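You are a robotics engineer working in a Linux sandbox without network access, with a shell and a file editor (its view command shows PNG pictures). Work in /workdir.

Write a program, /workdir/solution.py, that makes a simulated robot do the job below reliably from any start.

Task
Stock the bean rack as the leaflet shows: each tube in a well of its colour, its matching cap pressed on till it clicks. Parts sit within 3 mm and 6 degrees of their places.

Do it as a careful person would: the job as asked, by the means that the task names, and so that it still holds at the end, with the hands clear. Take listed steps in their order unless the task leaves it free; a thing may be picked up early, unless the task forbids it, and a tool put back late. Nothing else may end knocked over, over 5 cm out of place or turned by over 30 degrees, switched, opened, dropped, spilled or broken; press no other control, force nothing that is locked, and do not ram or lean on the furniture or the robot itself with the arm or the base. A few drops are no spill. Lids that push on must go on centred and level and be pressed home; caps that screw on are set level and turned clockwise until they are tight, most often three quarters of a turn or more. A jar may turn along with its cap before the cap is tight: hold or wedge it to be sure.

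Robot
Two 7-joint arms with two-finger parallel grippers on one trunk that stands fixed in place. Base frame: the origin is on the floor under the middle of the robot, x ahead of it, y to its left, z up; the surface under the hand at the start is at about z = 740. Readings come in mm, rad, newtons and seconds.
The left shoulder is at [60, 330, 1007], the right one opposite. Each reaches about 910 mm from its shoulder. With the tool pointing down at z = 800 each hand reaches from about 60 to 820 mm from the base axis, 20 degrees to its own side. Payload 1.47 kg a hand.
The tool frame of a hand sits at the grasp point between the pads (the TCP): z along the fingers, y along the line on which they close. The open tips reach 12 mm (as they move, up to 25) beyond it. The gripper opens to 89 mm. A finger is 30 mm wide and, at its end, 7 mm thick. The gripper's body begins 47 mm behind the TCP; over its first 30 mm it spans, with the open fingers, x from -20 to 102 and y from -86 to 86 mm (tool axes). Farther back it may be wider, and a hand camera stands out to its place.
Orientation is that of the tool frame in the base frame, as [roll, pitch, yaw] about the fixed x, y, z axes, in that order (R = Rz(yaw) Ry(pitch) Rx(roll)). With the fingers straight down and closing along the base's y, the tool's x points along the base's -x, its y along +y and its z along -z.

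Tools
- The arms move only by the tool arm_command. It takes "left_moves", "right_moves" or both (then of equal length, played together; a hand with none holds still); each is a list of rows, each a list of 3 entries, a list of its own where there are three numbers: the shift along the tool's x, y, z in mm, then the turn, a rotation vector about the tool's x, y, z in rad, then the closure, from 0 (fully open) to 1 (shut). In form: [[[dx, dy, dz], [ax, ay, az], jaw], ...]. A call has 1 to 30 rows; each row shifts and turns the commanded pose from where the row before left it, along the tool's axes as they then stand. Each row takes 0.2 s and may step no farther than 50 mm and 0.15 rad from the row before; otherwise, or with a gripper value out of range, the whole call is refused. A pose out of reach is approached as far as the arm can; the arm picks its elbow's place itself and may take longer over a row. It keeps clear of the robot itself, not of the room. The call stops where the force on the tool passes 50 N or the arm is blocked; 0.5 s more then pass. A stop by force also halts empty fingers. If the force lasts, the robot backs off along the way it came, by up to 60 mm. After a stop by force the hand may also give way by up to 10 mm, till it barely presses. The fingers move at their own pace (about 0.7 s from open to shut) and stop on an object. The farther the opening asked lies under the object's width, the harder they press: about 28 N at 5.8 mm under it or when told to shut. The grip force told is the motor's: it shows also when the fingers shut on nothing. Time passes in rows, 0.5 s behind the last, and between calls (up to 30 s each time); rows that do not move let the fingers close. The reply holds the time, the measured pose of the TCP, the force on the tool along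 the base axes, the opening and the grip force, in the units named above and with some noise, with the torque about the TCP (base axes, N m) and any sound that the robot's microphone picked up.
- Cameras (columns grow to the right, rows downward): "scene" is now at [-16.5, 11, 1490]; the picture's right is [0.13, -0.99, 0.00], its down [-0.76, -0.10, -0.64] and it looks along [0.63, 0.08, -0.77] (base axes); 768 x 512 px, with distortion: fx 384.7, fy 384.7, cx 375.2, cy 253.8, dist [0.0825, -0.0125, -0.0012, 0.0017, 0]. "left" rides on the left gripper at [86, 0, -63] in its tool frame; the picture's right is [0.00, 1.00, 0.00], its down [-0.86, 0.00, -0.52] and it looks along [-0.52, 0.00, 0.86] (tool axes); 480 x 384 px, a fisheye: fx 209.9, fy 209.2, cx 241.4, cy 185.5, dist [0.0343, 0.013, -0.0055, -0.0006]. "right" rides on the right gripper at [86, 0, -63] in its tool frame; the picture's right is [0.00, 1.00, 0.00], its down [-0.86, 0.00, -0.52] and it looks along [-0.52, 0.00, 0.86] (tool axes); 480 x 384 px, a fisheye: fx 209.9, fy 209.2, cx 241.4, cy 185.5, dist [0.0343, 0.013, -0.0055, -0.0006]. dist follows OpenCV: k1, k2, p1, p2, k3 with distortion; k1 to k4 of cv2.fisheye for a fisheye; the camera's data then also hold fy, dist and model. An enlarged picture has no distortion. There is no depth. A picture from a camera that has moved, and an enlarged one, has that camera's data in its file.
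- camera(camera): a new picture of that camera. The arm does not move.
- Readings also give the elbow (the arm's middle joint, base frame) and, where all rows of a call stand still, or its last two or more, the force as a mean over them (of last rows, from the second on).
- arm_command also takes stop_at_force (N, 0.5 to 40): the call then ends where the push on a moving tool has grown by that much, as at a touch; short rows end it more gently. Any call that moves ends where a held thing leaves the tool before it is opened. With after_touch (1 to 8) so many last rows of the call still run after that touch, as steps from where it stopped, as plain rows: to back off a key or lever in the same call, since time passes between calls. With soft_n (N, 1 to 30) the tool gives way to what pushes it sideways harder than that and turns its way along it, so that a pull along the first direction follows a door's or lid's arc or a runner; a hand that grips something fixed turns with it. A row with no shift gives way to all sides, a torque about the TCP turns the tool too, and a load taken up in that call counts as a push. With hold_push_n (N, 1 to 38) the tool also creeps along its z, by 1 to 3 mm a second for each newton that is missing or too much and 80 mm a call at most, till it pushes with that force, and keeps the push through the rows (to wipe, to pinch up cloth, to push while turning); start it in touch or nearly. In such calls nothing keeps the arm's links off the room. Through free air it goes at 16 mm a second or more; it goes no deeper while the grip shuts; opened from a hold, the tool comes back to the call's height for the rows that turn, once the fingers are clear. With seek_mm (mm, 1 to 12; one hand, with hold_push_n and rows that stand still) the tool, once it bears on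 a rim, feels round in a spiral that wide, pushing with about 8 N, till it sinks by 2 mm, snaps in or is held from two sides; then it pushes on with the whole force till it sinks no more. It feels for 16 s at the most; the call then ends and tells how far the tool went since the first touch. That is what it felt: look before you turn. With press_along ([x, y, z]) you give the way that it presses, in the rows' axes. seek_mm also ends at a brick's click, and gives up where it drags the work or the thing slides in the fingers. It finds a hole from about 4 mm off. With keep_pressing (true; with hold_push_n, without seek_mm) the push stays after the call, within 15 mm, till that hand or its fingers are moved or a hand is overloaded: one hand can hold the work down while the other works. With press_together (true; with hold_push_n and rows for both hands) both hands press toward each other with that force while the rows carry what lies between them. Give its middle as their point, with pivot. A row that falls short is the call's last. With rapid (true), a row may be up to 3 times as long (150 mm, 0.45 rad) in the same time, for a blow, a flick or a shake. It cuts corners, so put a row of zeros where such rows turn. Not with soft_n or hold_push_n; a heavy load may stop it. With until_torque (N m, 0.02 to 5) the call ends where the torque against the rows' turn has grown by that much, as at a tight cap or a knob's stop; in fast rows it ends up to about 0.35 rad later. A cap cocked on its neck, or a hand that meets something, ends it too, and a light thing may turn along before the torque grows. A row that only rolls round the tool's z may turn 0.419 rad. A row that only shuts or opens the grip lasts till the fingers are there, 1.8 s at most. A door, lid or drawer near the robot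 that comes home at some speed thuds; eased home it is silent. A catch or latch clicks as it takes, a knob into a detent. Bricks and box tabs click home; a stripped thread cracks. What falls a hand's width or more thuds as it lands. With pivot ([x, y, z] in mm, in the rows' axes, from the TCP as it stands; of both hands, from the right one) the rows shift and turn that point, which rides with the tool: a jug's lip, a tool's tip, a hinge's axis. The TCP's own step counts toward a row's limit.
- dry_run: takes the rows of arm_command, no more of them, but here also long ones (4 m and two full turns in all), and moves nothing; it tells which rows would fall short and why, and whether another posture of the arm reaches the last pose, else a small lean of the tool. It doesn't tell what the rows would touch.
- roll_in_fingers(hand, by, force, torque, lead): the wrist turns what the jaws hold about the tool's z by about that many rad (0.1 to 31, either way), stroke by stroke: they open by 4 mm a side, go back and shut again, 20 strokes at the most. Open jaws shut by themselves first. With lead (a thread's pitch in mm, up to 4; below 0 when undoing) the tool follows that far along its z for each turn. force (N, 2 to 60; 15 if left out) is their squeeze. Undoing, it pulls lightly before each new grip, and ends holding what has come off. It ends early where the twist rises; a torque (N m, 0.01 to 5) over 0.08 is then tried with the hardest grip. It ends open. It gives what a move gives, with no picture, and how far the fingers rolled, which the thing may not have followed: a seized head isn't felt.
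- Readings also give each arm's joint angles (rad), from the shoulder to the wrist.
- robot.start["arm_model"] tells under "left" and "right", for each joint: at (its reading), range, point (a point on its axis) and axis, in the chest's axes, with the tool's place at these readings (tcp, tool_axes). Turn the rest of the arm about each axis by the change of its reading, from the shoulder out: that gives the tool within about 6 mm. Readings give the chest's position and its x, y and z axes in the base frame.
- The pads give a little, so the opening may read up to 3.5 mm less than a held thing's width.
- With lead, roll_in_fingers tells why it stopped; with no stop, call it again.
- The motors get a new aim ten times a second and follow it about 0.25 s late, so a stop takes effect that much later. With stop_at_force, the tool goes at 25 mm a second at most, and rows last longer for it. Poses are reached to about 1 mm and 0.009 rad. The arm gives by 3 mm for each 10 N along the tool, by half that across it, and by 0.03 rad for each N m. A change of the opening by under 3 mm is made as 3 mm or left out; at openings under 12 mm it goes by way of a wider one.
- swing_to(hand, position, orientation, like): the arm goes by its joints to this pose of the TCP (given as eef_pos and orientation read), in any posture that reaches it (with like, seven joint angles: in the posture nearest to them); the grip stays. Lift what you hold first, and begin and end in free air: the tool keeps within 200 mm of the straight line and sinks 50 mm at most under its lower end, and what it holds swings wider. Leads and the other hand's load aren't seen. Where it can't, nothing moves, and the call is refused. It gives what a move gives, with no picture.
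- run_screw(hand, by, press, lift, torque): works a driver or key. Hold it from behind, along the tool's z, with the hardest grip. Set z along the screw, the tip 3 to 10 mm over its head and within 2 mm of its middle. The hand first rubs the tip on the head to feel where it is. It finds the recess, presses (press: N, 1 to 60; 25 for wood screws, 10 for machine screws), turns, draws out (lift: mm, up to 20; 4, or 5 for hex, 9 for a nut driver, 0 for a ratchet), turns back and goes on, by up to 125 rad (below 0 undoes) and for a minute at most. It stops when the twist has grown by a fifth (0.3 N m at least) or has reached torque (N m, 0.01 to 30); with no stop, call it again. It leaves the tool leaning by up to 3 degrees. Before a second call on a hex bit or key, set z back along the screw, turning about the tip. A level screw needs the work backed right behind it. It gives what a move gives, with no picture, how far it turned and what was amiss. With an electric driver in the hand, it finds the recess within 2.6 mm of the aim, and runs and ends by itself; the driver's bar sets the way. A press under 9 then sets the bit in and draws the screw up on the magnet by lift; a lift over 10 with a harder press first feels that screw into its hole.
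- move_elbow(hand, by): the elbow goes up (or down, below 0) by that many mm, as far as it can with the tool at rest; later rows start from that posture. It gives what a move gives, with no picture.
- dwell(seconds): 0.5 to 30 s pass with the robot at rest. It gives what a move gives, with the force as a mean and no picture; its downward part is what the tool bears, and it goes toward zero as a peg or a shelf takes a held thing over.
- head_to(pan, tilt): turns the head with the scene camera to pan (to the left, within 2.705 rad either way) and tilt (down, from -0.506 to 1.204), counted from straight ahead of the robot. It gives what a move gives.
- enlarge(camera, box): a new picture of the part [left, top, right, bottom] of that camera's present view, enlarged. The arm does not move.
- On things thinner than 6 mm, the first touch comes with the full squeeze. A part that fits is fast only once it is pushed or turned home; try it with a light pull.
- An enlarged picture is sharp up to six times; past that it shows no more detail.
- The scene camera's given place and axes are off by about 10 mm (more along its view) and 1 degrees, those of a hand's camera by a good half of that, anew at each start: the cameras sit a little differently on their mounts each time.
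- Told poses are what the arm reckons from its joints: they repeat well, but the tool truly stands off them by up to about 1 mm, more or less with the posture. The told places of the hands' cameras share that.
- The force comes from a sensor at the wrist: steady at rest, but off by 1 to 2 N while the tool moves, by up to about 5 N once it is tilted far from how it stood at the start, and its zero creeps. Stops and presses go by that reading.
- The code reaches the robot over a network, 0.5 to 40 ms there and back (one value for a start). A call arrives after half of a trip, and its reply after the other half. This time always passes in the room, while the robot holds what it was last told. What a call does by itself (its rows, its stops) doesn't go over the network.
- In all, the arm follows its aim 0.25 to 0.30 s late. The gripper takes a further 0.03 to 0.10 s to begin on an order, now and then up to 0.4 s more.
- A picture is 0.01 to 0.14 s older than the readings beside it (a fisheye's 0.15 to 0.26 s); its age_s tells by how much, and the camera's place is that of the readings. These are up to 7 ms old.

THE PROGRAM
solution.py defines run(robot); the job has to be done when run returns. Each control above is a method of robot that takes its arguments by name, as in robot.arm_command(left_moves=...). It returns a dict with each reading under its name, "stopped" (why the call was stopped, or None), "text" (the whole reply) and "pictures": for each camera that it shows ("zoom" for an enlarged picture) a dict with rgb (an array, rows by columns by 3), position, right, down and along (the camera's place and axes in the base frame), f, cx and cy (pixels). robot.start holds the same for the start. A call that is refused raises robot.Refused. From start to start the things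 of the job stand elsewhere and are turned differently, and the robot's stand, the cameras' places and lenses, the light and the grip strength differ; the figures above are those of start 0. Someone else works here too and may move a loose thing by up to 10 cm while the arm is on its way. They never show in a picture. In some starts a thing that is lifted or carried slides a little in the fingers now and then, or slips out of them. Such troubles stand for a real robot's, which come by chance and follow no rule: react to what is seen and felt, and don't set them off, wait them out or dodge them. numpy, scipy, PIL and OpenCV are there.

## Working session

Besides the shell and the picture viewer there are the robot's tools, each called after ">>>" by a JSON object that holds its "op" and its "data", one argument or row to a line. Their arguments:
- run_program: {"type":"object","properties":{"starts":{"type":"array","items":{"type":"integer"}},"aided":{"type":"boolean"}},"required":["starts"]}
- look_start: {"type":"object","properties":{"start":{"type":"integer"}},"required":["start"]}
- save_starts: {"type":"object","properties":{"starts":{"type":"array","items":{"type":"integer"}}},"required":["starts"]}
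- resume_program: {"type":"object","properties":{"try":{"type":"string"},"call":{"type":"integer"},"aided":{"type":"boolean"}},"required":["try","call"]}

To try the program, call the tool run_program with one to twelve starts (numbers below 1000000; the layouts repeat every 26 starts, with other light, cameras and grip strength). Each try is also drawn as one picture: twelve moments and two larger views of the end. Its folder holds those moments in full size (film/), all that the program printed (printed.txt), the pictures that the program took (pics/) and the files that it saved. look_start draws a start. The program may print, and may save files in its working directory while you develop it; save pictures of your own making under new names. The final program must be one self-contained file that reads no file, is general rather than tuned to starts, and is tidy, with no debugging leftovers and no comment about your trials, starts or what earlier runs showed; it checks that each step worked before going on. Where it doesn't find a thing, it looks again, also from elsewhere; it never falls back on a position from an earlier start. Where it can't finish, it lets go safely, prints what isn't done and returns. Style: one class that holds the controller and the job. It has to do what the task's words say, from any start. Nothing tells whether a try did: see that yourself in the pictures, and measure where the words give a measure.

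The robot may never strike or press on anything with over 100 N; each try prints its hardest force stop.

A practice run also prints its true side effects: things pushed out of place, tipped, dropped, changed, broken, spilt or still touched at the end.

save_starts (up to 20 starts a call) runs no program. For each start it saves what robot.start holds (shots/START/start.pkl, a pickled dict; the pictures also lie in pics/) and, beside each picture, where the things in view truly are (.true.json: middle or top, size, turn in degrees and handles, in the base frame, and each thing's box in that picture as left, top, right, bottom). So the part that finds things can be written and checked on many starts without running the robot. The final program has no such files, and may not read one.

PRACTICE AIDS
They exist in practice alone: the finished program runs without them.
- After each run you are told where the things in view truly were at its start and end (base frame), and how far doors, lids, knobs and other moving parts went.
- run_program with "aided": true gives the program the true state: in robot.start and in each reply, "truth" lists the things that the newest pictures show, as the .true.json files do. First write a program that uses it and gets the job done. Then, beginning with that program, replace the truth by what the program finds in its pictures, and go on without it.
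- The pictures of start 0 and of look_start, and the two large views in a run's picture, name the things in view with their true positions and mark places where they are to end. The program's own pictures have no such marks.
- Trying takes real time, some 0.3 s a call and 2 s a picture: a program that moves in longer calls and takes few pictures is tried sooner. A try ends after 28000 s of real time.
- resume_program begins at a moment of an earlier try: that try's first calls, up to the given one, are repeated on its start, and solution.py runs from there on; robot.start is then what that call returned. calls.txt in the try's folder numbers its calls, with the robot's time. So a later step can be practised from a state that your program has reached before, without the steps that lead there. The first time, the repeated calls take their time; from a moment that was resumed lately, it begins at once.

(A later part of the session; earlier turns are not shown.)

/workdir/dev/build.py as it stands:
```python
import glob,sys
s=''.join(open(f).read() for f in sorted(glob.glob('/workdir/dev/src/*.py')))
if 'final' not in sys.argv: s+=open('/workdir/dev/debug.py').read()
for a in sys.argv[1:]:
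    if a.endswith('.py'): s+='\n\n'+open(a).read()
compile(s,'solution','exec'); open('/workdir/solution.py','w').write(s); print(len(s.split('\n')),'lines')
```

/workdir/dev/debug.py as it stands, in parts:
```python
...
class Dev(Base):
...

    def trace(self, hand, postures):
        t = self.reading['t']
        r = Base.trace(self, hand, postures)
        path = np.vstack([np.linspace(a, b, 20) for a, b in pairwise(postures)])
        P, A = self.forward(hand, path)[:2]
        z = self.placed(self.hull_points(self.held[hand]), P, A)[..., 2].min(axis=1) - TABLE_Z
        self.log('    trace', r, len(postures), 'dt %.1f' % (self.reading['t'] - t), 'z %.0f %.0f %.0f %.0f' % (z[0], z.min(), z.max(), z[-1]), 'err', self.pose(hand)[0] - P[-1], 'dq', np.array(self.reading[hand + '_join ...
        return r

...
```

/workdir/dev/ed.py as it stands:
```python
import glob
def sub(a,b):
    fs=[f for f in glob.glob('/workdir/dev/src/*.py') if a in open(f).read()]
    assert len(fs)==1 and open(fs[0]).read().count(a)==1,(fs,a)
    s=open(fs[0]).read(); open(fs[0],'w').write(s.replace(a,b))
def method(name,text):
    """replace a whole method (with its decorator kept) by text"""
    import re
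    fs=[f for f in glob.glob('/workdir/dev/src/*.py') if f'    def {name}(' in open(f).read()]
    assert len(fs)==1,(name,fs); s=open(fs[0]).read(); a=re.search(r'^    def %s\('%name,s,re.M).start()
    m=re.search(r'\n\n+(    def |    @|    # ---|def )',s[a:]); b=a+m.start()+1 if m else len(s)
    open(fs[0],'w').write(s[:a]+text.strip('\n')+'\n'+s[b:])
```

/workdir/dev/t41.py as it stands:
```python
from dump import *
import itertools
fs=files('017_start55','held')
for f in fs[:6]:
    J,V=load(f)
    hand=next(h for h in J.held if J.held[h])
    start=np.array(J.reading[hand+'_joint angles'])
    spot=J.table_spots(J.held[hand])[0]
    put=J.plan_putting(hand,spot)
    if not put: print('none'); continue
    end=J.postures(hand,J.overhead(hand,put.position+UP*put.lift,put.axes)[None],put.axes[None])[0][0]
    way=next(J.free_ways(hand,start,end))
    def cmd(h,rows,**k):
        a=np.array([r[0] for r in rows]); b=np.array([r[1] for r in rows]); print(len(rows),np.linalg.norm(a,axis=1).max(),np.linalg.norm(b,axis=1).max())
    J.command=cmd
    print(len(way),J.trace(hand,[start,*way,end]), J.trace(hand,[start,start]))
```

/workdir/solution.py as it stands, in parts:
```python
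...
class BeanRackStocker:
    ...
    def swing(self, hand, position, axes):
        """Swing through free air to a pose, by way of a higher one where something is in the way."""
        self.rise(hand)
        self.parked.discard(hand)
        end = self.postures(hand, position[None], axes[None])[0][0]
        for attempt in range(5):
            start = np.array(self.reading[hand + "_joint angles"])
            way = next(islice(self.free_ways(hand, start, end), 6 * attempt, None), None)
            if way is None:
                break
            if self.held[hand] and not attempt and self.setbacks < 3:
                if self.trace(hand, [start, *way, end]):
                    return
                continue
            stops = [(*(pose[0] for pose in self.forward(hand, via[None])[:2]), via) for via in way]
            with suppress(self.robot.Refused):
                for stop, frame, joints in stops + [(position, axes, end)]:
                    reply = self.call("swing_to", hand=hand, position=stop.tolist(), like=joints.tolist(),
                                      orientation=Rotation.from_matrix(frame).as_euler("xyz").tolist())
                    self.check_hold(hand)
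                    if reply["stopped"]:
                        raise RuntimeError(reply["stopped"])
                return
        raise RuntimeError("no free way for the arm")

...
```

>>> {"op": "run_program", "data": {
  "starts": [78,80,83,86,88,90]
}}

```text
start 78: the program ran to its end; ended at 10 s after 11 calls; force stops 0; side effects: none; picture: runs/031_start78/film.png
truly, at the start (base frame, mm): tube rack middle [549.0, 35.0, 763.0], turned 172.0 degrees; bean tube middle [760.0, 223.0, 785.0], turned -68.0 degrees; bean tube middle [729.0, 490.0, 755.0], turned -5.0 degrees; bean tube middle [499.0, 227.0, 799.0], turned -24.0 degrees; bean tube middle [661.0, 413.0, 799.0], turned -13.0 degrees; bean tube middle [431.0, 423.0, 755.0], turned -96.0 degrees; bean tube middle [563.0, 158.0, 755.0], turned -2.0 degrees; bean tube middle [714.0, 290.0, 799.0], turned -14.0 degrees; dosing funnel middle [586.0, -263.0, 773.0], turned -23.0 degrees; bean mister middle [432.0, 351.0, 755.0], turned 84.0 degrees; tube cap middle [513.0, -180.0, 758.0], turned -159.0 degrees; tube cap middle [573.0, -193.0, 758.0], turned 180.0 degrees; tube cap middle [609.0, -376.0, 756.0], turned 96.0 degrees; tube cap middle [540.0, -332.0, 758.0], turned -90.0 degrees; tube cap middle [680.0, -332.0, 758.0], turned -90.0 degrees; tube cap middle [693.0, -205.0, 758.0], turned 88.0 degrees
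truly, at the end (base frame, mm): tube rack middle [549.0, 35.0, 763.0], turned 172.0 degrees; bean tube middle [760.0, 223.0, 785.0], turned -68.0 degrees; bean tube middle [729.0, 490.0, 755.0], turned -5.0 degrees; bean tube middle [499.0, 227.0, 799.0], turned -24.0 degrees; bean tube middle [661.0, 413.0, 799.0], turned -13.0 degrees; bean tube middle [431.0, 423.0, 755.0], turned -96.0 degrees; bean tube middle [563.0, 158.0, 755.0], turned -2.0 degrees; bean tube middle [714.0, 290.0, 799.0], turned -14.0 degrees; dosing funnel middle [586.0, -263.0, 773.0], turned -23.0 degrees; bean mister middle [432.0, 351.0, 755.0], turned 84.0 degrees; tube cap middle [513.0, -180.0, 758.0], turned -159.0 degrees; tube cap middle [573.0, -193.0, 758.0], turned 180.0 degrees; tube cap middle [609.0, -376.0, 756.0], turned 96.0 degrees; tube cap middle [540.0, -332.0, 758.0], turned -90.0 degrees; tube cap middle [680.0, -332.0, 758.0], turned -90.0 degrees; tube cap middle [693.0, -205.0, 758.0], turned 88.0 degrees

start 80: the program ran to its end; ended at 10 s after 11 calls; force stops 0; side effects: none; picture: runs/031_start80/film.png
truly, at the start (base frame, mm): tube rack middle [544.0, 14.0, 763.0], turned 161.0 degrees; bean tube middle [635.0, 206.0, 799.0], turned -135.0 degrees; bean tube middle [783.0, 304.0, 755.0], turned 90.0 degrees; bean tube middle [732.0, 431.0, 789.0], turned 72.0 degrees; bean tube middle [574.0, 210.0, 799.0], turned -94.0 degrees; bean tube middle [517.0, 306.0, 799.0], turned -172.0 degrees; bean tube middle [598.0, 488.0, 755.0], turned -1.0 degrees; bean tube middle [639.0, 265.0, 799.0], turned 19.0 degrees; dosing funnel middle [442.0, -258.0, 763.0], turned -149.0 degrees; bean mister middle [511.0, 480.0,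 755.0], turned 179.0 degrees; tube cap middle [679.0, -265.0, 758.0], turned -88.0 degrees; tube cap middle [509.0, -158.0, 756.0], turned 81.0 degrees; tube cap middle [665.0, -328.0, 758.0], turned -94.0 degrees; tube cap middle [542.0, -342.0, 758.0], turned -88.0 degrees; tube cap middle [730.0, -347.0, 755.0], turned -112.0 degrees; tube cap middle [667.0, -179.0, 758.0], turned -112.0 degrees
truly, at the end (base frame, mm): tube rack middle [544.0, 14.0, 763.0], turned 161.0 degrees; bean tube middle [635.0, 206.0, 799.0], turned -135.0 degrees; bean tube middle [783.0, 304.0, 755.0], turned 90.0 degrees; bean tube middle [732.0, 431.0, 789.0], turned 72.0 degrees; bean tube middle [574.0, 210.0, 799.0], turned -94.0 degrees; bean tube middle [517.0, 306.0, 799.0], turned -172.0 degrees; bean tube middle [598.0, 488.0, 755.0], turned -1.0 degrees; bean tube middle [639.0, 265.0, 799.0], turned 19.0 degrees; dosing funnel middle [442.0, -258.0, 763.0], turned -149.0 degrees; bean mister middle [511.0, 480.0, 755.0], turned 179.0 degrees; tube cap middle [679.0, -265.0, 758.0], turned -88.0 degrees; tube cap middle [509.0, -158.0, 756.0], turned 81.0 degrees; tube cap middle [665.0, -328.0, 758.0], turned -94.0 degrees; tube cap middle [542.0, -342.0, 758.0], turned -88.0 degrees; tube cap middle [730.0, -347.0, 755.0], turned -112.0 degrees; tube cap middle [667.0, -179.0, 758.0], turned -112.0 degrees

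start 83: the program ran to its end; ended at 10 s after 11 calls; force stops 0; side effects: none; picture: runs/031_start83/film.png
truly, at the start (base frame, mm): tube rack middle [656.0, -51.0, 763.0], turned -167.0 degrees; bean tube middle [546.0, 425.0, 755.0], turned -178.0 degrees; bean tube middle [710.0, 326.0, 799.0], turned -89.0 degrees; bean tube middle [557.0, 239.0, 799.0], turned 169.0 degrees; bean tube middle [750.0, 184.0, 799.0], turned 101.0 degrees; bean tube middle [644.0, 181.0, 799.0], turned -89.0 degrees; bean tube middle [622.0, 433.0, 755.0], turned 3.0 degrees; bean tube middle [712.0, 432.0, 755.0], turned 1.0 degrees; dosing funnel middle [555.0, -282.0, 773.0], turned -26.0 degrees; bean mister middle [554.0, 92.0, 755.0], turned 2.0 degrees; tube cap middle [730.0, -313.0, 758.0], turned 79.0 degrees; tube cap middle [552.0, -206.0, 758.0], turned 139.0 degrees; tube cap middle [671.0, -407.0, 758.0], turned -144.0 degrees; tube cap middle [548.0, -400.0, 758.0], turned 114.0 degrees; tube cap middle [749.0, -377.0, 758.0], turned 48.0 degrees; tube cap middle [722.0, -242.0, 758.0], turned -94.0 degrees
truly, at the end (base frame, mm): tube rack middle [656.0, -51.0, 763.0], turned -167.0 degrees; bean tube middle [546.0, 425.0, 755.0], turned -178.0 degrees; bean tube middle [710.0, 326.0, 799.0], turned -89.0 degrees; bean tube middle [557.0, 239.0, 799.0], turned 169.0 degrees; bean tube middle [750.0, 184.0, 799.0], turned 101.0 degrees; bean tube middle [644.0, 181.0, 799.0], turned -89.0 degrees; bean tube middle [622.0, 433.0, 755.0], turned 3.0 degrees; bean tube middle [712.0, 432.0, 755.0], turned 1.0 degrees; dosing funnel middle [555.0, -282.0, 773.0], turned -26.0 degrees; bean mister middle [554.0, 92.0, 755.0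], turned 2.0 degrees; tube cap middle [730.0, -313.0, 758.0], turned 79.0 degrees; tube cap middle [552.0, -206.0, 758.0], turned 139.0 degrees; tube cap middle [671.0, -407.0, 758.0], turned -144.0 degrees; tube cap middle [548.0, -400.0, 758.0], turned 114.0 degrees; tube cap middle [749.0, -377.0, 758.0], turned 48.0 degrees; tube cap middle [722.0, -242.0, 758.0], turned -94.0 degrees

start 86: the program ran to its end; ended at 10 s after 11 calls; force stops 0; side effects: none; picture: runs/031_start86/film.png
truly, at the start (base frame, mm): tube rack middle [600.0, -17.0, 763.0], turned 92.0 degrees; bean tube middle [612.0, 157.0, 799.0], turned 111.0 degrees; bean tube middle [758.0, 437.0, 755.0], turned -1.0 degrees; bean tube middle [632.0, 284.0, 799.0], turned -47.0 degrees; bean tube middle [840.0, 309.0, 755.0], turned 90.0 degrees; bean tube middle [478.0, 304.0, 755.0], turned 90.0 degrees; bean tube middle [637.0, 431.0, 755.0], turned 0.0 degrees; bean tube middle [474.0, 395.0, 755.0], turned -113.0 degrees; dosing funnel middle [493.0, -307.0, 763.0], turned 116.0 degrees; bean mister middle [560.0, 232.0, 796.0], turned 148.0 degrees; tube cap middle [585.0, -193.0, 755.0], turned 22.0 degrees; tube cap middle [756.0, -354.0, 758.0], turned 82.0 degrees; tube cap middle [677.0, -424.0, 755.0], turned 171.0 degrees; tube cap middle [673.0, -356.0, 758.0], turned 169.0 degrees; tube cap middle [742.0, -421.0, 755.0], turned -116.0 degrees; tube cap middle [771.0, -194.0, 754.0], turned -153.0 degrees
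truly, at the end (base frame, mm): tube rack middle [600.0, -17.0, 763.0], turned 92.0 degrees; bean tube middle [612.0, 157.0, 799.0], turned 111.0 degrees; bean tube middle [758.0, 437.0, 755.0], turned -1.0 degrees; bean tube middle [632.0, 284.0, 799.0], turned -47.0 degrees; bean tube middle [840.0, 309.0, 755.0], turned 90.0 degrees; bean tube middle [478.0, 304.0, 755.0], turned 90.0 degrees; bean tube middle [637.0, 431.0, 755.0], turned 0.0 degrees; bean tube middle [474.0, 395.0, 755.0], turned -113.0 degrees; dosing funnel middle [493.0, -307.0, 763.0], turned 116.0 degrees; bean mister middle [560.0, 232.0, 796.0], turned 148.0 degrees; tube cap middle [585.0, -193.0, 755.0], turned 22.0 degrees; tube cap middle [756.0, -354.0, 758.0], turned 82.0 degrees; tube cap middle [677.0, -424.0, 755.0], turned 171.0 degrees; tube cap middle [673.0, -356.0, 758.0], turned 169.0 degrees; tube cap middle [742.0, -421.0, 755.0], turned -116.0 degrees; tube cap middle [771.0, -194.0, 754.0], turned -153.0 degrees

start 88: the program ran to its end; ended at 9 s after 11 calls; force stops 0; side effects: none; picture: runs/031_start88/film.png
truly, at the start (base frame, mm): tube rack middle [610.0, 25.0, 763.0], turned -90.0 degrees; bean tube middle [433.0, 372.0, 755.0], turned 85.0 degrees; bean tube middle [784.0, 445.0, 755.0], turned 96.0 degrees; bean tube middle [549.0, 215.0, 799.0], turned -10.0 degrees; bean tube middle [615.0, 175.0, 792.0], turned -174.0 degrees; bean tube middle [771.0, 210.0, 780.0], turned 13.0 degrees; bean tube middle [647.0, 338.0, 799.0], turned -142.0 degrees; bean tube middle [508.0, 364.0, 799.0], turned 99.0 degrees; dosing funnel middle [522.0, -261.0, 773.0], turned -130.0 degrees; bean mister middle [538.0, 260.0, 796.0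], turned -90.0 degrees; tube cap middle [555.0, -156.0, 758.0], turned 54.0 degrees; tube cap middle [617.0, -257.0, 758.0], turned -111.0 degrees; tube cap middle [665.0, -377.0, 755.0], turned 50.0 degrees; tube cap middle [557.0, -362.0, 758.0], turned 70.0 degrees; tube cap middle [730.0, -362.0, 754.0], turned 136.0 degrees; tube cap middle [660.0, -171.0, 758.0], turned 57.0 degrees
truly, at the end (base frame, mm): tube rack middle [610.0, 25.0, 763.0], turned -90.0 degrees; bean tube middle [433.0, 372.0, 755.0], turned 85.0 degrees; bean tube middle [784.0, 445.0, 755.0], turned 96.0 degrees; bean tube middle [549.0, 215.0, 799.0], turned -10.0 degrees; bean tube middle [615.0, 175.0, 792.0], turned -174.0 degrees; bean tube middle [771.0, 210.0, 780.0], turned 13.0 degrees; bean tube middle [647.0, 338.0, 799.0], turned -142.0 degrees; bean tube middle [508.0, 364.0, 799.0], turned 99.0 degrees; dosing funnel middle [522.0, -261.0, 773.0], turned -130.0 degrees; bean mister middle [538.0, 260.0, 796.0], turned -90.0 degrees; tube cap middle [555.0, -156.0, 758.0], turned 54.0 degrees; tube cap middle [617.0, -257.0, 758.0], turned -111.0 degrees; tube cap middle [665.0, -377.0, 755.0], turned 50.0 degrees; tube cap middle [557.0, -362.0, 758.0], turned 70.0 degrees; tube cap middle [730.0, -362.0, 754.0], turned 136.0 degrees; tube cap middle [660.0, -171.0, 758.0], turned 57.0 degrees

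start 90: the program ran to its end; ended at 10 s after 11 calls; force stops 0; side effects: none; picture: runs/031_start90/film.png
truly, at the start (base frame, mm): tube rack middle [684.0, -11.0, 763.0], turned -166.0 degrees; bean tube middle [803.0, 128.0, 755.0], turned -1.0 degrees; bean tube middle [818.0, 483.0, 755.0], turned -1.0 degrees; bean tube middle [654.0, 349.0, 799.0], turned 158.0 degrees; bean tube middle [761.0, 269.0, 799.0], turned -49.0 degrees; bean tube middle [725.0, 415.0, 799.0], turned -50.0 degrees; bean tube middle [533.0, 336.0, 755.0], turned 89.0 degrees; bean tube middle [883.0, 346.0, 755.0], turned -89.0 degrees; dosing funnel middle [632.0, -269.0, 773.0], turned 137.0 degrees; bean mister middle [607.0, 235.0, 796.0], turned 114.0 degrees; tube cap middle [722.0, -259.0, 758.0], turned 44.0 degrees; tube cap middle [704.0, -157.0, 758.0], turned -124.0 degrees; tube cap middle [713.0, -381.0, 755.0], turned -16.0 degrees; tube cap middle [598.0, -361.0, 755.0], turned -104.0 degrees; tube cap middle [830.0, -347.0, 755.0], turned -114.0 degrees; tube cap middle [642.0, -141.0, 755.0], turned 57.0 degrees
truly, at the end (base frame, mm): tube rack middle [684.0, -11.0, 763.0], turned -166.0 degrees; bean tube middle [803.0, 128.0, 755.0], turned -1.0 degrees; bean tube middle [818.0, 483.0, 755.0], turned -1.0 degrees; bean tube middle [654.0, 349.0, 799.0], turned 158.0 degrees; bean tube middle [761.0, 269.0, 799.0], turned -49.0 degrees; bean tube middle [725.0, 415.0, 799.0], turned -50.0 degrees; bean tube middle [533.0, 336.0, 755.0], turned 89.0 degrees; bean tube middle [883.0, 346.0, 755.0], turned -89.0 degrees; dosing funnel middle [632.0, -269.0, 773.0], turned 137.0 degrees; bean mister middle [607.0, 235.0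, 796.0], turned 114.0 degrees; tube cap middle [722.0, -259.0, 758.0], turned 44.0 degrees; tube cap middle [704.0, -157.0, 758.0], turned -124.0 degrees; tube cap middle [713.0, -381.0, 755.0], turned -16.0 degrees; tube cap middle [598.0, -361.0, 755.0], turned -104.0 degrees; tube cap middle [830.0, -347.0, 755.0], turned -114.0 degrees; tube cap middle [642.0, -141.0, 755.0], turned 57.0 degrees
```

```bash
cd /workdir && ls runs/031_start78; cat runs/031_start78/out.txt; cat runs/031_start78/printed.txt; cat runs/031_start78/calls.txt
```

```text
calls.txt
film
film.png
out.txt
pics
printed.txt
s0011_fail.pkl
solution.py
Traceback (most recent call last):
  File "solution.py", line 2026, in run
    job.run()
    ~~~~~~~^^
  File "solution.py", line 1845, in run
    if self.persist(self.get_ready, look_again=False) and self.persist(self.survey, look_again=False):
       ~~~~~~~~~~~~^^^^^^^^^^^^^^^^^^^^^^^^^^^^^^^^^^
  File "solution.py", line 1838, in persist
    action(*arguments)
    ~~~~~~^^^^^^^^^^^^
  File "solution.py", line 1441, in get_ready
    self.find_rack(self.look("scene", WORK_AREA, (3, 2)))
    ~~~~~~~~~~~~~~^^^^^^^^^^^^^^^^^^^^^^^^^^^^^^^^^^^^^^^
  File "solution.py", line 452, in find_rack
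    origin, axes, shares = self.fit([view], self.ring_outline, origin, axes, slack, (4, 3, 2))
                           ~~~~~~~~^^^^^^^^^^^^^^^^^^^^^^^^^^^^^^^^^^^^^^^^^^^^^^^^^^^^^^^^^^^
  File "solution.py", line 1985, in fit
    self.last_fit = Base.fit(self, *a, **k)
                    ~~~~~~~~^^^^^^^^^^^^^^^
  File "solution.py", line 381, in fit
    traces = [(index, self.trace(view, *piece, reach)) for index, view in enumerate(views)
                      ~~~~~~~~~~^^^^^^^^^^^^^^^^^^^^^
TypeError: Dev.trace() takes 3 positional arguments but 7 were given
  11    9.7 END cpu 2 rss 234
1 3.9 s swing_to
2 7.6 s swing_to
3 8.6 s head_to
4 8.6 s camera
5 9.7 s dwell
6 9.7 s enlarge
7 9.7 s enlarge
8 9.7 s enlarge
9 9.8 s enlarge
10 9.8 s enlarge
11 9.8 s enlarge
```

```bash
cd /workdir/dev && rm -rf ../runs/031*/pics && python3 - <<'E'
from ed import *
sub("def trace(self, hand, postures):","def lead(self, hand, postures):")
sub("if self.trace(hand, [start, *way, end]):","if self.lead(hand, [start, *way, end]):")
s=open('debug.py').read().replace("def trace(self, hand","def lead(self, hand").replace("Base.trace(self, hand","Base.lead(self, hand").replace("'    trace'","'    lead'")
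open('debug.py','w').write(s)
s=open('build.py').read()
s=s.replace("compile(s,","""import ast,collections
for c in ast.walk(ast.parse(s)):
    if isinstance(c,ast.ClassDef):
        d=[n for n,k in collections.Counter(f.name for f in c.body if isinstance(f,ast.FunctionDef)).items() if k>1]
        assert not d,d
compile(s,""")
open('build.py','w').write(s)
E
python3 build.py; python3 -m pyflakes ../solution.py 2>&1 | head; sed -i 's/J.trace/J.lead/g' t41.py; python3 t41.py | tail -3; cat off.py | head -40
```

```text
2031 lines
python3.13: No module named pyflakes
18 19.75371532558062 0.05746115940062979
1 0.0 1.34695772039884e-16
0 False True
import sys, glob, pickle, json, time; sys.path.insert(0,'/workdir/dev')
src=''.join(open(f).read() for f in sorted(glob.glob('/workdir/dev/src/*.py')))
exec(compile(src,'src','exec'))
open('/tmp/src.py','w').write(src)
np.set_printoptions(precision=2,suppress=True,linewidth=170)
from mont import mont
def job(start):
    r=Record(start=pickle.load(open(f'/workdir/shots/{start}/start.pkl','rb')),Refused=ValueError)
    return BeanRackStocker(r)
def truth(start):
    seen={}
    for c in ['scene','left','right']:
        for t in json.load(open(f'/workdir/shots/{start}/pics/000_{c}.true.json'))['things']: seen[(t['name'],tuple(t['centre']))]=t
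    return list(seen.values())
def undist(p):
    K=np.array([[p['f'],0,p['cx']],[0,p['fy'],p['cy']],[0,0,1]])
    return dict(p,rgb=cv2.undistort(p['rgb'],K,p['dist']))
def show(v): return np.clip(np.nan_to_num(v.rgb),0,255).astype(np.uint8).copy()
DOT=0
def draw(J,v,im,part,col=(0,255,255)):
    for u in J.project(v,np.vstack([q[0] for q in J.outline(part,part.base,part.axis,J.eye(v))]))[::2]:
        if np.abs(u).max()<5000: cv2.circle(im,(int(round(u[0])),int(round(u[1]))),DOT,col,-1)
    a,b=J.project(v,np.array([part.base,part.base+part.axis*SHAPES[part.kind].height])).clip(-5000,5000).round().astype(int)
    cv2.line(im,tuple(a),tuple(b),col,1); cv2.circle(im,tuple(b),2,col,-1)
```

>>> {"op": "run_program", "data": {
  "starts": [78,80,83,86,88,90]
}}

```text
start 78: the program ran to its end; ended at 1780 s after 1562 calls; force stops 0; side effects: none; picture: runs/032_start78/film.png
truly, at the start (base frame, mm): tube rack middle [549.0, 35.0, 763.0], turned 172.0 degrees; bean tube middle [760.0, 223.0, 785.0], turned -68.0 degrees; bean tube middle [729.0, 490.0, 755.0], turned -5.0 degrees; bean tube middle [499.0, 227.0, 799.0], turned -24.0 degrees; bean tube middle [661.0, 413.0, 799.0], turned -13.0 degrees; bean tube middle [431.0, 423.0, 755.0], turned -96.0 degrees; bean tube middle [563.0, 158.0, 755.0], turned -2.0 degrees; bean tube middle [714.0, 290.0, 799.0], turned -14.0 degrees; dosing funnel middle [586.0, -263.0, 773.0], turned -23.0 degrees; bean mister middle [432.0, 351.0, 755.0], turned 84.0 degrees; tube cap middle [513.0, -180.0, 758.0], turned -159.0 degrees; tube cap middle [573.0, -193.0, 758.0], turned 180.0 degrees; tube cap middle [609.0, -376.0, 756.0], turned 96.0 degrees; tube cap middle [540.0, -332.0, 758.0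], turned -90.0 degrees; tube cap middle [680.0, -332.0, 758.0], turned -90.0 degrees; tube cap middle [693.0, -205.0, 758.0], turned 88.0 degrees
truly, at the end (base frame, mm): tube rack middle [549.0, 35.0, 763.0], turned 172.0 degrees; bean tube middle [553.0, 63.0, 799.0], turned 124.0 degrees; bean tube middle [500.0, 71.0, 799.0], turned 166.0 degrees; bean tube middle [518.0, 11.0, 817.0], turned -39.0 degrees; bean tube middle [625.0, -5.0, 817.0], turned -44.0 degrees; bean tube middle [606.0, 55.0, 799.0], turned 45.0 degrees; bean tube middle [465.0, 20.0, 817.0], turned -47.0 degrees; bean tube middle [571.0, 4.0, 817.0], turned -44.0 degrees; dosing funnel middle [446.0, 78.0, 773.0], turned 89.0 degrees; bean mister middle [659.0, 47.0, 796.0], turned 51.0 degrees; tube cap middle [465.0, 20.0, 862.0], turned -54.0 degrees; tube cap middle [500.0, 71.0, 844.0], turned -120.0 degrees; tube cap middle [518.0, 11.0, 862.0], turned -171.0 degrees; tube cap middle [625.0, -5.0, 862.0], turned -45.0 degrees; tube cap middle [606.0, 55.0, 844.0], turned -89.0 degrees; tube cap middle [553.0, 63.0, 844.0], turned 59.0 degrees

start 80: the program ran to its end; ended at 1323 s after 1199 calls; force stops 0; side effects: none; picture: runs/032_start80/film.png
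truly, at the start (base frame, mm): tube rack middle [544.0, 14.0, 763.0], turned 161.0 degrees; bean tube middle [635.0, 206.0, 799.0], turned -135.0 degrees; bean tube middle [783.0, 304.0, 755.0], turned 90.0 degrees; bean tube middle [732.0, 431.0, 789.0], turned 72.0 degrees; bean tube middle [574.0, 210.0, 799.0], turned -94.0 degrees; bean tube middle [517.0, 306.0, 799.0], turned -172.0 degrees; bean tube middle [598.0, 488.0, 755.0], turned -1.0 degrees; bean tube middle [639.0, 265.0, 799.0], turned 19.0 degrees; dosing funnel middle [442.0, -258.0, 763.0], turned -149.0 degrees; bean mister middle [511.0, 480.0, 755.0], turned 179.0 degrees; tube cap middle [679.0, -265.0, 758.0], turned -88.0 degrees; tube cap middle [509.0, -158.0, 756.0], turned 81.0 degrees; tube cap middle [665.0, -328.0, 758.0], turned -94.0 degrees; tube cap middle [542.0, -342.0, 758.0], turned -88.0 degrees; tube cap middle [730.0, -347.0, 755.0], turned -112.0 degrees; tube cap middle [667.0, -179.0, 758.0], turned -112.0 degrees
truly, at the end (base frame, mm): tube rack middle [544.0, 14.0, 763.0], turned 160.0 degrees; bean tube middle [459.0, 14.0, 817.0], turned -123.0 degrees; bean tube middle [503.0, 59.0, 799.0], turned 23.0 degrees; bean tube middle [605.0, 23.0, 799.0], turned -5.0 degrees; bean tube middle [611.0, -39.0, 817.0], turned -110.0 degrees; bean tube middle [509.0, -3.0, 817.0], turned 156.0 degrees; bean tube middle [553.0, 41.0, 799.0], turned -138.0 degrees; bean tube middle [560.0, -21.0, 817.0], turned 3.0 degrees; dosing funnel middle [452.0, 76.0, 773.0], turned -158.0 degrees; bean mister middle [655.0, 4.0, 796.0], turned 137.0 degrees; tube cap middle [553.0, 41.0, 844.0], turned -76.0 degrees; tube cap middle [560.0, -21.0, 862.0], turned 112.0 degrees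; tube cap middle [509.0, -3.0, 862.0], turned -96.0 degrees; tube cap middle [611.0, -39.0, 862.0], turned -77.0 degrees; tube cap middle [605.0, 23.0, 844.0], turned 97.0 degrees; tube cap middle [459.0, 14.0, 862.0], turned -7.0 degrees

start 83: the program ran to its end; ended at 1223 s after 1120 calls; force stops 0; side effects: none; picture: runs/032_start83/film.png
truly, at the start (base frame, mm): tube rack middle [656.0, -51.0, 763.0], turned -167.0 degrees; bean tube middle [546.0, 425.0, 755.0], turned -178.0 degrees; bean tube middle [710.0, 326.0, 799.0], turned -89.0 degrees; bean tube middle [557.0, 239.0, 799.0], turned 169.0 degrees; bean tube middle [750.0, 184.0, 799.0], turned 101.0 degrees; bean tube middle [644.0, 181.0, 799.0], turned -89.0 degrees; bean tube middle [622.0, 433.0, 755.0], turned 3.0 degrees; bean tube middle [712.0, 432.0, 755.0], turned 1.0 degrees; dosing funnel middle [555.0, -282.0, 773.0], turned -26.0 degrees; bean mister middle [554.0, 92.0, 755.0], turned 2.0 degrees; tube cap middle [730.0, -313.0, 758.0], turned 79.0 degrees; tube cap middle [552.0, -206.0, 758.0], turned 139.0 degrees; tube cap middle [671.0, -407.0, 758.0], turned -144.0 degrees; tube cap middle [548.0, -400.0, 758.0], turned 114.0 degrees; tube cap middle [749.0, -377.0, 758.0], turned 48.0 degrees; tube cap middle [722.0, -242.0, 758.0], turned -94.0 degrees
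truly, at the end (base frame, mm): tube rack middle [656.0, -51.0, 763.0], turned -167.0 degrees; bean tube middle [584.0, -96.0, 817.0], turned 174.0 degrees; bean tube middle [689.0, -72.0, 817.0], turned -121.0 degrees; bean tube middle [636.0, -84.0, 817.0], turned 166.0 degrees; bean tube middle [742.0, -60.0, 817.0], turned 83.0 degrees; bean tube middle [703.0, -11.0, 799.0], turned -121.0 degrees; bean tube middle [650.0, -24.0, 799.0], turned 78.0 degrees; bean tube middle [598.0, -36.0, 799.0], turned -120.0 degrees; dosing funnel middle [545.0, -48.0, 773.0], turned -71.0 degrees; bean mister middle [756.0, 0.0, 796.0], turned 70.0 degrees; tube cap middle [650.0, -24.0, 844.0], turned 92.0 degrees; tube cap middle [689.0, -72.0, 862.0], turned -148.0 degrees; tube cap middle [636.0, -84.0, 862.0], turned -85.0 degrees; tube cap middle [742.0, -60.0, 862.0], turned 83.0 degrees; tube cap middle [703.0, -11.0, 844.0], turned 106.0 degrees; tube cap middle [584.0, -96.0, 862.0], turned -50.0 degrees

start 86: the program ran to its end; ended at 1853 s after 1580 calls; force stops 0; side effects: none; picture: runs/032_start86/film.png
truly, at the start (base frame, mm): tube rack middle [600.0, -17.0, 763.0], turned 92.0 degrees; bean tube middle [612.0, 157.0, 799.0], turned 111.0 degrees; bean tube middle [758.0, 437.0, 755.0], turned -1.0 degrees; bean tube middle [632.0, 284.0, 799.0], turned -47.0 degrees; bean tube middle [840.0, 309.0, 755.0], turned 90.0 degrees; bean tube middle [478.0, 304.0, 755.0], turned 90.0 degrees; bean tube middle [637.0, 431.0, 755.0], turned 0.0 degrees; bean tube middle [474.0, 395.0, 755.0], turned -113.0 degrees; dosing funnel middle [493.0, -307.0, 763.0], turned 116.0 degrees; bean mister middle [560.0, 232.0, 796.0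], turned 148.0 degrees; tube cap middle [585.0, -193.0, 755.0], turned 22.0 degrees; tube cap middle [756.0, -354.0, 758.0], turned 82.0 degrees; tube cap middle [677.0, -424.0, 755.0], turned 171.0 degrees; tube cap middle [673.0, -356.0, 758.0], turned 169.0 degrees; tube cap middle [742.0, -421.0, 755.0], turned -116.0 degrees; tube cap middle [771.0, -194.0, 754.0], turned -153.0 degrees
truly, at the end (base frame, mm): tube rack middle [600.0, -17.0, 763.0], turned 92.0 degrees; bean tube middle [575.0, -98.0, 817.0], turned 49.0 degrees; bean tube middle [627.0, 38.0, 799.0], turned -118.0 degrees; bean tube middle [572.0, 10.0, 817.0], turned -106.0 degrees; bean tube middle [628.0, -16.0, 799.0], turned -71.0 degrees; bean tube middle [630.0, -70.0, 799.0], turned -40.0 degrees; bean tube middle [570.0, 64.0, 817.0], turned 156.0 degrees; bean tube middle [573.0, -44.0, 817.0], turned -105.0 degrees; dosing funnel middle [625.0, 92.0, 773.0], turned -132.0 degrees; bean mister middle [631.0, -124.0, 796.0], turned 174.0 degrees; tube cap middle [575.0, -98.0, 862.0], turned 156.0 degrees; tube cap middle [627.0, 38.0, 844.0], turned -154.0 degrees; tube cap middle [572.0, 10.0, 862.0], turned -41.0 degrees; tube cap middle [570.0, 64.0, 862.0], turned -147.0 degrees; tube cap middle [630.0, -70.0, 844.0], turned 7.0 degrees; tube cap middle [628.0, -16.0, 844.0], turned -32.0 degrees

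start 88: the program ran to its end; ended at 1386 s after 1273 calls; force stops 0; side effects: none; picture: runs/032_start88/film.png
truly, at the start (base frame, mm): tube rack middle [610.0, 25.0, 763.0], turned -90.0 degrees; bean tube middle [433.0, 372.0, 755.0], turned 85.0 degrees; bean tube middle [784.0, 445.0, 755.0], turned 96.0 degrees; bean tube middle [549.0, 215.0, 799.0], turned -10.0 degrees; bean tube middle [615.0, 175.0, 792.0], turned -174.0 degrees; bean tube middle [771.0, 210.0, 780.0], turned 13.0 degrees; bean tube middle [647.0, 338.0, 799.0], turned -142.0 degrees; bean tube middle [508.0, 364.0, 799.0], turned 99.0 degrees; dosing funnel middle [522.0, -261.0, 773.0], turned -130.0 degrees; bean mister middle [538.0, 260.0, 796.0], turned -90.0 degrees; tube cap middle [555.0, -156.0, 758.0], turned 54.0 degrees; tube cap middle [617.0, -257.0, 758.0], turned -111.0 degrees; tube cap middle [665.0, -377.0, 755.0], turned 50.0 degrees; tube cap middle [557.0, -362.0, 758.0], turned 70.0 degrees; tube cap middle [730.0, -362.0, 754.0], turned 136.0 degrees; tube cap middle [660.0, -171.0, 758.0], turned 57.0 degrees
truly, at the end (base frame, mm): tube rack middle [610.0, 25.0, 763.0], turned -90.0 degrees; bean tube middle [582.0, 25.0, 799.0], turned 0.0 degrees; bean tube middle [583.0, -28.0, 799.0], turned 46.0 degrees; bean tube middle [638.0, -1.0, 817.0], turned -44.0 degrees; bean tube middle [639.0, -56.0, 817.0], turned 65.0 degrees; bean tube middle [583.0, 79.0, 799.0], turned -127.0 degrees; bean tube middle [638.0, 106.0, 817.0], turned 170.0 degrees; bean tube middle [638.0, 53.0, 817.0], turned 38.0 degrees; dosing funnel middle [583.0, -83.0, 773.0], turned -107.0 degrees; bean mister middle [582.0, 133.0, 796.0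], turned -138.0 degrees; tube cap middle [639.0, -56.0, 862.0], turned 68.0 degrees; tube cap middle [583.0, -28.0, 844.0], turned -52.0 degrees; tube cap middle [583.0, 79.0, 844.0], turned -175.0 degrees; tube cap middle [638.0, 106.0, 862.0], turned 23.0 degrees; tube cap middle [638.0, -1.0, 862.0], turned -178.0 degrees; tube cap middle [582.0, 25.0, 844.0], turned 100.0 degrees

start 90: the program ran to its end; ended at 1972 s after 1659 calls; force stops 0; side effects: none; picture: runs/032_start90/film.png
truly, at the start (base frame, mm): tube rack middle [684.0, -11.0, 763.0], turned -166.0 degrees; bean tube middle [803.0, 128.0, 755.0], turned -1.0 degrees; bean tube middle [818.0, 483.0, 755.0], turned -1.0 degrees; bean tube middle [654.0, 349.0, 799.0], turned 158.0 degrees; bean tube middle [761.0, 269.0, 799.0], turned -49.0 degrees; bean tube middle [725.0, 415.0, 799.0], turned -50.0 degrees; bean tube middle [533.0, 336.0, 755.0], turned 89.0 degrees; bean tube middle [883.0, 346.0, 755.0], turned -89.0 degrees; dosing funnel middle [632.0, -269.0, 773.0], turned 137.0 degrees; bean mister middle [607.0, 235.0, 796.0], turned 114.0 degrees; tube cap middle [722.0, -259.0, 758.0], turned 44.0 degrees; tube cap middle [704.0, -157.0, 758.0], turned -124.0 degrees; tube cap middle [713.0, -381.0, 755.0], turned -16.0 degrees; tube cap middle [598.0, -361.0, 755.0], turned -104.0 degrees; tube cap middle [830.0, -347.0, 755.0], turned -114.0 degrees; tube cap middle [642.0, -141.0, 755.0], turned 57.0 degrees
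truly, at the end (base frame, mm): tube rack middle [684.0, -11.0, 763.0], turned -166.0 degrees; bean tube middle [677.0, 16.0, 799.0], turned -108.0 degrees; bean tube middle [717.0, -32.0, 817.0], turned 98.0 degrees; bean tube middle [665.0, -45.0, 817.0], turned 156.0 degrees; bean tube middle [770.0, -19.0, 817.0], turned -82.0 degrees; bean tube middle [730.0, 29.0, 799.0], turned -98.0 degrees; bean tube middle [613.0, -58.0, 817.0], turned -35.0 degrees; bean tube middle [625.0, 2.0, 799.0], turned 89.0 degrees; dosing funnel middle [573.0, -10.0, 773.0], turned 84.0 degrees; bean mister middle [782.0, 42.0, 796.0], turned -177.0 degrees; tube cap middle [613.0, -58.0, 862.0], turned 59.0 degrees; tube cap middle [625.0, 2.0, 844.0], turned -107.0 degrees; tube cap middle [665.0, -45.0, 862.0], turned 168.0 degrees; tube cap middle [770.0, -19.0, 862.0], turned 92.0 degrees; tube cap middle [730.0, 29.0, 844.0], turned -78.0 degrees; tube cap middle [677.0, 16.0, 844.0], turned -170.0 degrees
```

```bash
cd /workdir; rm -rf runs/032*/pics; for f in runs/032*/out.txt; do echo "== $f snaps $(grep -c 'heard.*snap' $f)"; grep -E "FAIL|SLID|END|Not done|stocked\.|rack move|Traceback| push |t180|Setback|lead False| ! " $f | grep -v snap | cut -c1-220; done; cat runs/032*/out.txt | grep " lead " | awk '{print $4,$5}' | sort | uniq -c
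```

```text
== runs/032_start78/out.txt snaps 7
 112  107.9 rack move [0. 0. 0.] 0.0 at [548.38  34.98 740.  ] 171.7
 749  818.4 FAIL tube 6 the red tube is no longer where it was
Setback: the red tube is no longer where it was
 807  892.1 FAIL tube 6 the red tube is no longer where it was
Setback: the red tube is no longer where it was
 865  964.9 FAIL tube 6 the red tube is no longer where it was
Setback: the red tube is no longer where it was
 922 1032.8 FAIL tube 6 the red tube is no longer where it was
Setback: the red tube is no longer where it was
1023 1153.5     SLID from red tube [552.4  62.8 829.3] t0.2 to red tube [554.2  55.2 827.6] t6.0
1029 1159.5     SLID from red tube [552.9  63.1 827.9] t0.0 to red tube [553.5  63.4 822.5] t0.2
1080 1217.4 FAIL tube 7 the blue tube is no longer where it was
Setback: the blue tube is no longer where it was
The rack is stocked.
1562 1779.7 END cpu 398 rss 396
== runs/032_start80/out.txt snaps 7
  99   65.0 rack move [0. 0. 0.] 0.0 at [544.77  14.15 740.  ] 160.6
 719  764.7     SLID from blue tube [440.2 -80.9 827.4] t89.9 to blue tube [437.3 -81.4 824.6] t112.3
The rack is stocked.
1199 1322.7 END cpu 229 rss 386
== runs/032_start83/out.txt snaps 7
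  99   70.8 rack move [0. 0. 0.] 0.0 at [656.3  -50.38 740.  ] -166.8
The rack is stocked.
1120 1222.6 END cpu 222 rss 396
== runs/032_start86/out.txt snaps 7
  99   72.8 rack move [0. 0. 0.] 0.0 at [599.83 -16.44 740.  ] 91.6
 111  111.5 FAIL tube 0 the red tube is no longer where it was
Setback: the red tube is no longer where it was
 861  997.5     SLID from red tube [478.7  -0.6 804.2] t90.3 to red tube [477.5  -0.3 803.5] t94.2
1279 1494.2    ! arm_command stopped in row 12 (right hand): the held thing left the tool; the commanded pose is now the measured one []
1279 1494.2 FAIL cap 7 the blue cap slipped out of the fingers
Setback: the blue cap slipped out of the fingers
1327 1549.0 inspect right blue cap [ 762.6 -123.3  757. ] t180.0 sh[0.96 1.  ] moved [-0.8 -0.6  0. ] 3
1331 1557.7     sight blue cap [ 762.2 -124.   757. ] t180.0 sh[1.] dtool [-0.48  0.04 -0.63] dang 0.0
1336 1561.7     sight blue cap [ 761.9 -124.1  756.9] t180.0 sh[0.98] dtool [-0.2  -0.25 -0.16] dang 0.0
The rack is stocked.
1580 1853.0 END cpu 347 rss 406
== runs/032_start88/out.txt snaps 7
  99   69.8 rack move [0. 0. 0.] 0.0 at [610.64  25.34 740.  ] -89.6
 172  176.4     SLID from red tube [431.7  -0.6 780. ] t0.5 to red tube [435.8  -1.8 782.2] t0.2
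The rack is stocked.
1273 1386.4 END cpu 230 rss 400
== runs/032_start90/out.txt snaps 7
  99   73.6 rack move [0. 0. 0.] 0.0 at [684.38 -11.14 740.  ] -165.5
 122  129.3 FAIL tube 0 the red tube cannot be put down as it is held
Setback: the red tube cannot be put down as it is held
 771  910.8    ! arm_command stopped in row 3 (right hand): the held thing left the tool; the commanded pose is now the measured one []
 771  910.8 FAIL cap 2 the green cap slipped out of the fingers
Setback: the green cap slipped out of the fingers
1165 1397.5    ! arm_command stopped in row 10 (right hand): the held thing left the tool; the commanded pose is now the measured one ['heard: thud']
1165 1397.5 FAIL cap 5 the green cap slipped out of the fingers
Setback: the green cap slipped out of the fingers
1214 1455.5 inspect left green cap [392.  -11.2 757. ] t180.0 sh[1. 1.] moved [ 0.8  3.2 -2.2] 5
1218 1465.9     sight green cap [391.5 -10.7 757. ] t180.0 sh[0.96] dtool [-0.03  0.72  0.01] dang 0.0
1223 1470.6     sight green cap [392.3 -11.2 756.9] t180.0 sh[0.96] dtool [-0.18 -0.92 -0.14] dang 0.0
1259 1524.6    ! arm_command stopped in row 7 (right hand): the held thing left the tool; the commanded pose is now the measured one []
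1259 1524.6 FAIL cap 5 the green cap slipped out of the fingers
Setback: the green cap slipped out of the fingers
The rack is stocked.
1659 1972.3 END cpu 391 rss 413
     31 True 2
     20 True 3
    104 True 4
```

```bash
cd /workdir && python3 - <<'E'
import glob,re,numpy as np,collections
np.set_printoptions(precision=2,suppress=True,linewidth=170)
E=[];Q=[];Z=[]
for f in sorted(glob.glob('runs/032*/out.txt')):
    seq=[]
    for l in open(f):
        if ' lead ' in l:
            v=[np.array(x.split(),float) for x in re.findall(r'\[([^\]]*)\]',l)]
            E.append(v[0]);Q.append(v[1]);Z.append(np.array(l.split(' z ')[1].split()[:4],float))
        if ' tap ' in l: seq.append(l)
        elif seq:
            if len(seq)>2:
                print(f)
                for s in seq: print('  ',re.sub(r'\s+',' ',s))
            seq=[]
print(np.abs(E).max(0),np.abs(Q).max(0),np.percentile(Z,[0,10,50,90,100],axis=0))
E
```

```text
runs/032_start80/out.txt
    136 134.3 tap tube from [-0.04 -0.23] at [-0.06 -0.28 14.43] tool [0.08 0.27] True [0.9, 0.0, -0.2] [-0.07, -0.09, -0.01] 
    137 135.7 tap tube from [-0.06 -0.28] at [-0. -0.5 13.42] tool [0.25 0.44] False [1.9, 0.0, 0.2] [-0.08, -0.15, 0.0] 
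    138 138.4 tap tube from [-0. -0.5] at [-0.19 -0.35 0.92] tool [0.01 0.4 ] True [1.3, 0.2, 1.0] [-0.07, -0.03, -0.01] 
runs/032_start80/out.txt
   1184 1309.6 tap funnel from [-0.39 0.33] at [-0.12 -0.06 16.3 ] tool [0.02 0.13] True [-0.2, 1.0, 0.3] [-0.05, -0.07, 0.01] 
   1185 1311.6 tap funnel from [-0.12 -0.06] at [-0.49 -0.17 12.73] tool [0.03 0.52] False [-0.3, 0.6, 0.0] [-0.05, -0.05, 0.02] 
   1186 1314.2 tap funnel from [-0.49 -0.17] at [ 0.21 -0.17 0.63] tool [ 0.22 -0.16] True [-0.7, 0.5, 0.6] [-0.04, -0.09, 0.01] 
runs/032_start83/out.txt
   1059 1155.3 tap mister from [0.58 0.04] at [-0.06 1.01 16.42] tool [0.99 0.21] True [0.3, 1.1, -0.1] [-0.07, 0.08, -0.07] 
   1060 1157.2 tap mister from [-0.06 1.01] at [-0.16 0.71 12.82] tool [0.73 0.04] False [0.9, 1.3, 0.0] [-0.12, 0.12, -0.1] 
   1061 1159.8 tap mister from [-0.16 0.71] at [0.14 0.41 1.52] tool [0.36 0.25] False [-0.5, 1.5, 3.4] [-0.07, 0.12, -0.07] 
runs/032_start86/out.txt
    389 447.6 tap tube from [-0.05 0.21] at [-0.15 -0.19 15.57] tool [0.09 0.22] True [-0.7, -1.0, -0.8] [0.15, -0.06, -0.01] 
    390 449.4 tap tube from [-0.15 -0.19] at [-0.45 -0.19 12.37] tool [-0.06 0.48] False [-0.7, -0.5, -0.4] [0.09, -0.09, 0.0] 
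    391 451.8 tap tube from [-0.45 -0.19] at [-0.15 -0.69 0.57] tool [0.52 0.48] False [-1.2, -0.6, 2.3] [0.15, -0.07, 0.0] 
runs/032_start86/out.txt
   1489 1748.3 tap mister from [0.13 0.57] at [-0.27 0.37 16. ] tool [ 0.37 -0.27] True [-0.9, -0.2, -1.8] [0.01, -0.09, 0.0] 
   1490 1750.1 tap mister from [-0.27 0.37] at [-0.17 0.47 12.8 ] tool [ 0.47 -0.17] False [-0.5, 0.0, -1.6] [0.04, -0.07, -0.01] 
   1491 1752.7 tap mister from [-0.17 0.47] at [-0.08 0.55 0.81] tool [ 0.55 -0.08] False [-1.7, -0.4, 1.9] [0.06, -0.06, 0.0] 
runs/032_start88/out.txt
    829 890.1 tap tube from [ 0.31 -0.45] at [-0.37 -0.2 15.49] tool [-0.22 0.36] True [0.5, 0.1, -0.1] [0.0, 0.12, 0.0] 
    830 891.7 tap tube from [-0.37 -0.2 ] at [-0.22 -0.78 13.39] tool [0.2 0.79] False [-0.3, 0.1, -0.1] [0.01, 0.16, 0.0] 
    831 894.2 tap tube from [-0.22 -0.78] at [ 0.01 -0.75 0.19] tool [0.38 0.64] False [-0.2, 0.7, 2.2] [-0.03, 0.14, 0.0] 
runs/032_start88/out.txt
   1206 1316.0 tap mister from [ 0.22 -0.47] at [-0.13 -0.16 16.08] tool [0.07 0.2 ] True [0.0, 0.0, 0.0] [0.01, 0.01, -0.01] 
   1207 1317.8 tap mister from [-0.13 -0.16] at [ 0.12 -0.07 12.38] tool [ 0.12 -0.07] False [0.1, 0.1, 0.1] [0.0, 0.02, -0.01] 
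   1208 1320.4 tap mister from [ 0.12 -0.07] at [-0.13 -0.06 0.68] tool [-0.01 0.15] True [0.0, 0.0, 1.0] [0.0, 0.01, -0.01] 
runs/032_start88/out.txt
   1257 1373.4 tap funnel from [0.58 0.09] at [ 0.58 0.09 17.07] tool [0.55 0.21] True [0.8, 0.3, -0.2] [-0.05, 0.18, 0.0] 
   1258 1375.0 tap funnel from [0.58 0.09] at [ 0.28 0.19 16.67] tool [ 0.34 -0.03] True [0.8, 0.2, -0.1] [-0.04, 0.16, 0.0] 
   1259 1376.9 tap funnel from [0.28 0.19] at [ 0.18 0.19 12.27] tool [ 0.25 -0.08] False [-0.1, 0.5, -0.4] [-0.03, 0.19, 0.0] 
   1260 1379.5 tap funnel from [0.18 0.19] at [ 0.08 -0.05 0.4 ] tool [0.04 0.08] True [0.6, 0.1, 0.2] [-0.01, 0.13, 0.01] 
runs/032_start90/out.txt
    316 379.5 tap tube from [ 0.55 -1.15] at [ 0.45 -0.35 16.29] tool [0.21 0.53] True [1.0, 0.1, 0.0] [-0.02, 0.16, 0.02] 
    317 381.5 tap tube from [ 0.45 -0.35] at [ 0.35 -0.05 12.29] tool [0.28 0.22] False [0.9, -0.1, -0.2] [0.02, 0.15, 0.03] 
    318 384.2 tap tube from [ 0.35 -0.05] at [0.53 0.1 0.6 ] tool [0.51 0.18] True [1.1, 0.1, 0.6] [0.06, 0.12, 0.01] 
runs/032_start90/out.txt
   1597 1902.9 tap mister from [0.66 0.88] at [ 0.1 1.23 17.23] tool [1.16 0.41] True [0.4, 0.4, -0.1] [0.14, 0.12, -0.03] 
   1598 1904.5 tap mister from [0.1 1.23] at [-0. 1.23 16.73] tool [1.19 0.32] True [0.4, 0.1, -0.2] [0.18, 0.13, -0.02] 
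   1599 1906.5 tap mister from [-0. 1.23] at [ 0.27 0.7 12.83] tool [0.61 0.44] False [1.0, 0.7, 0.4] [0.14, 0.09, -0.04] 
   1600 1909.5 tap mister from [0.27 0.7 ] at [0.16 0.98 1.33] tool [0.9 0.41] True [0.8, 0.3, 0.7] [0.07, 0.07, -0.01] 
[2.87 2.47 2.41] [0.7  0.16 0.76 0.03 0.51 0.16 0.33] [[ 38.   15.   40.   40. ]
 [ 39.   38.4  73.   40. ]
 [ 40.   40.  156.   85. ]
 [ 47.6  43.  219.6 158. ]
 [113.   77.  386.  158. ]]
```

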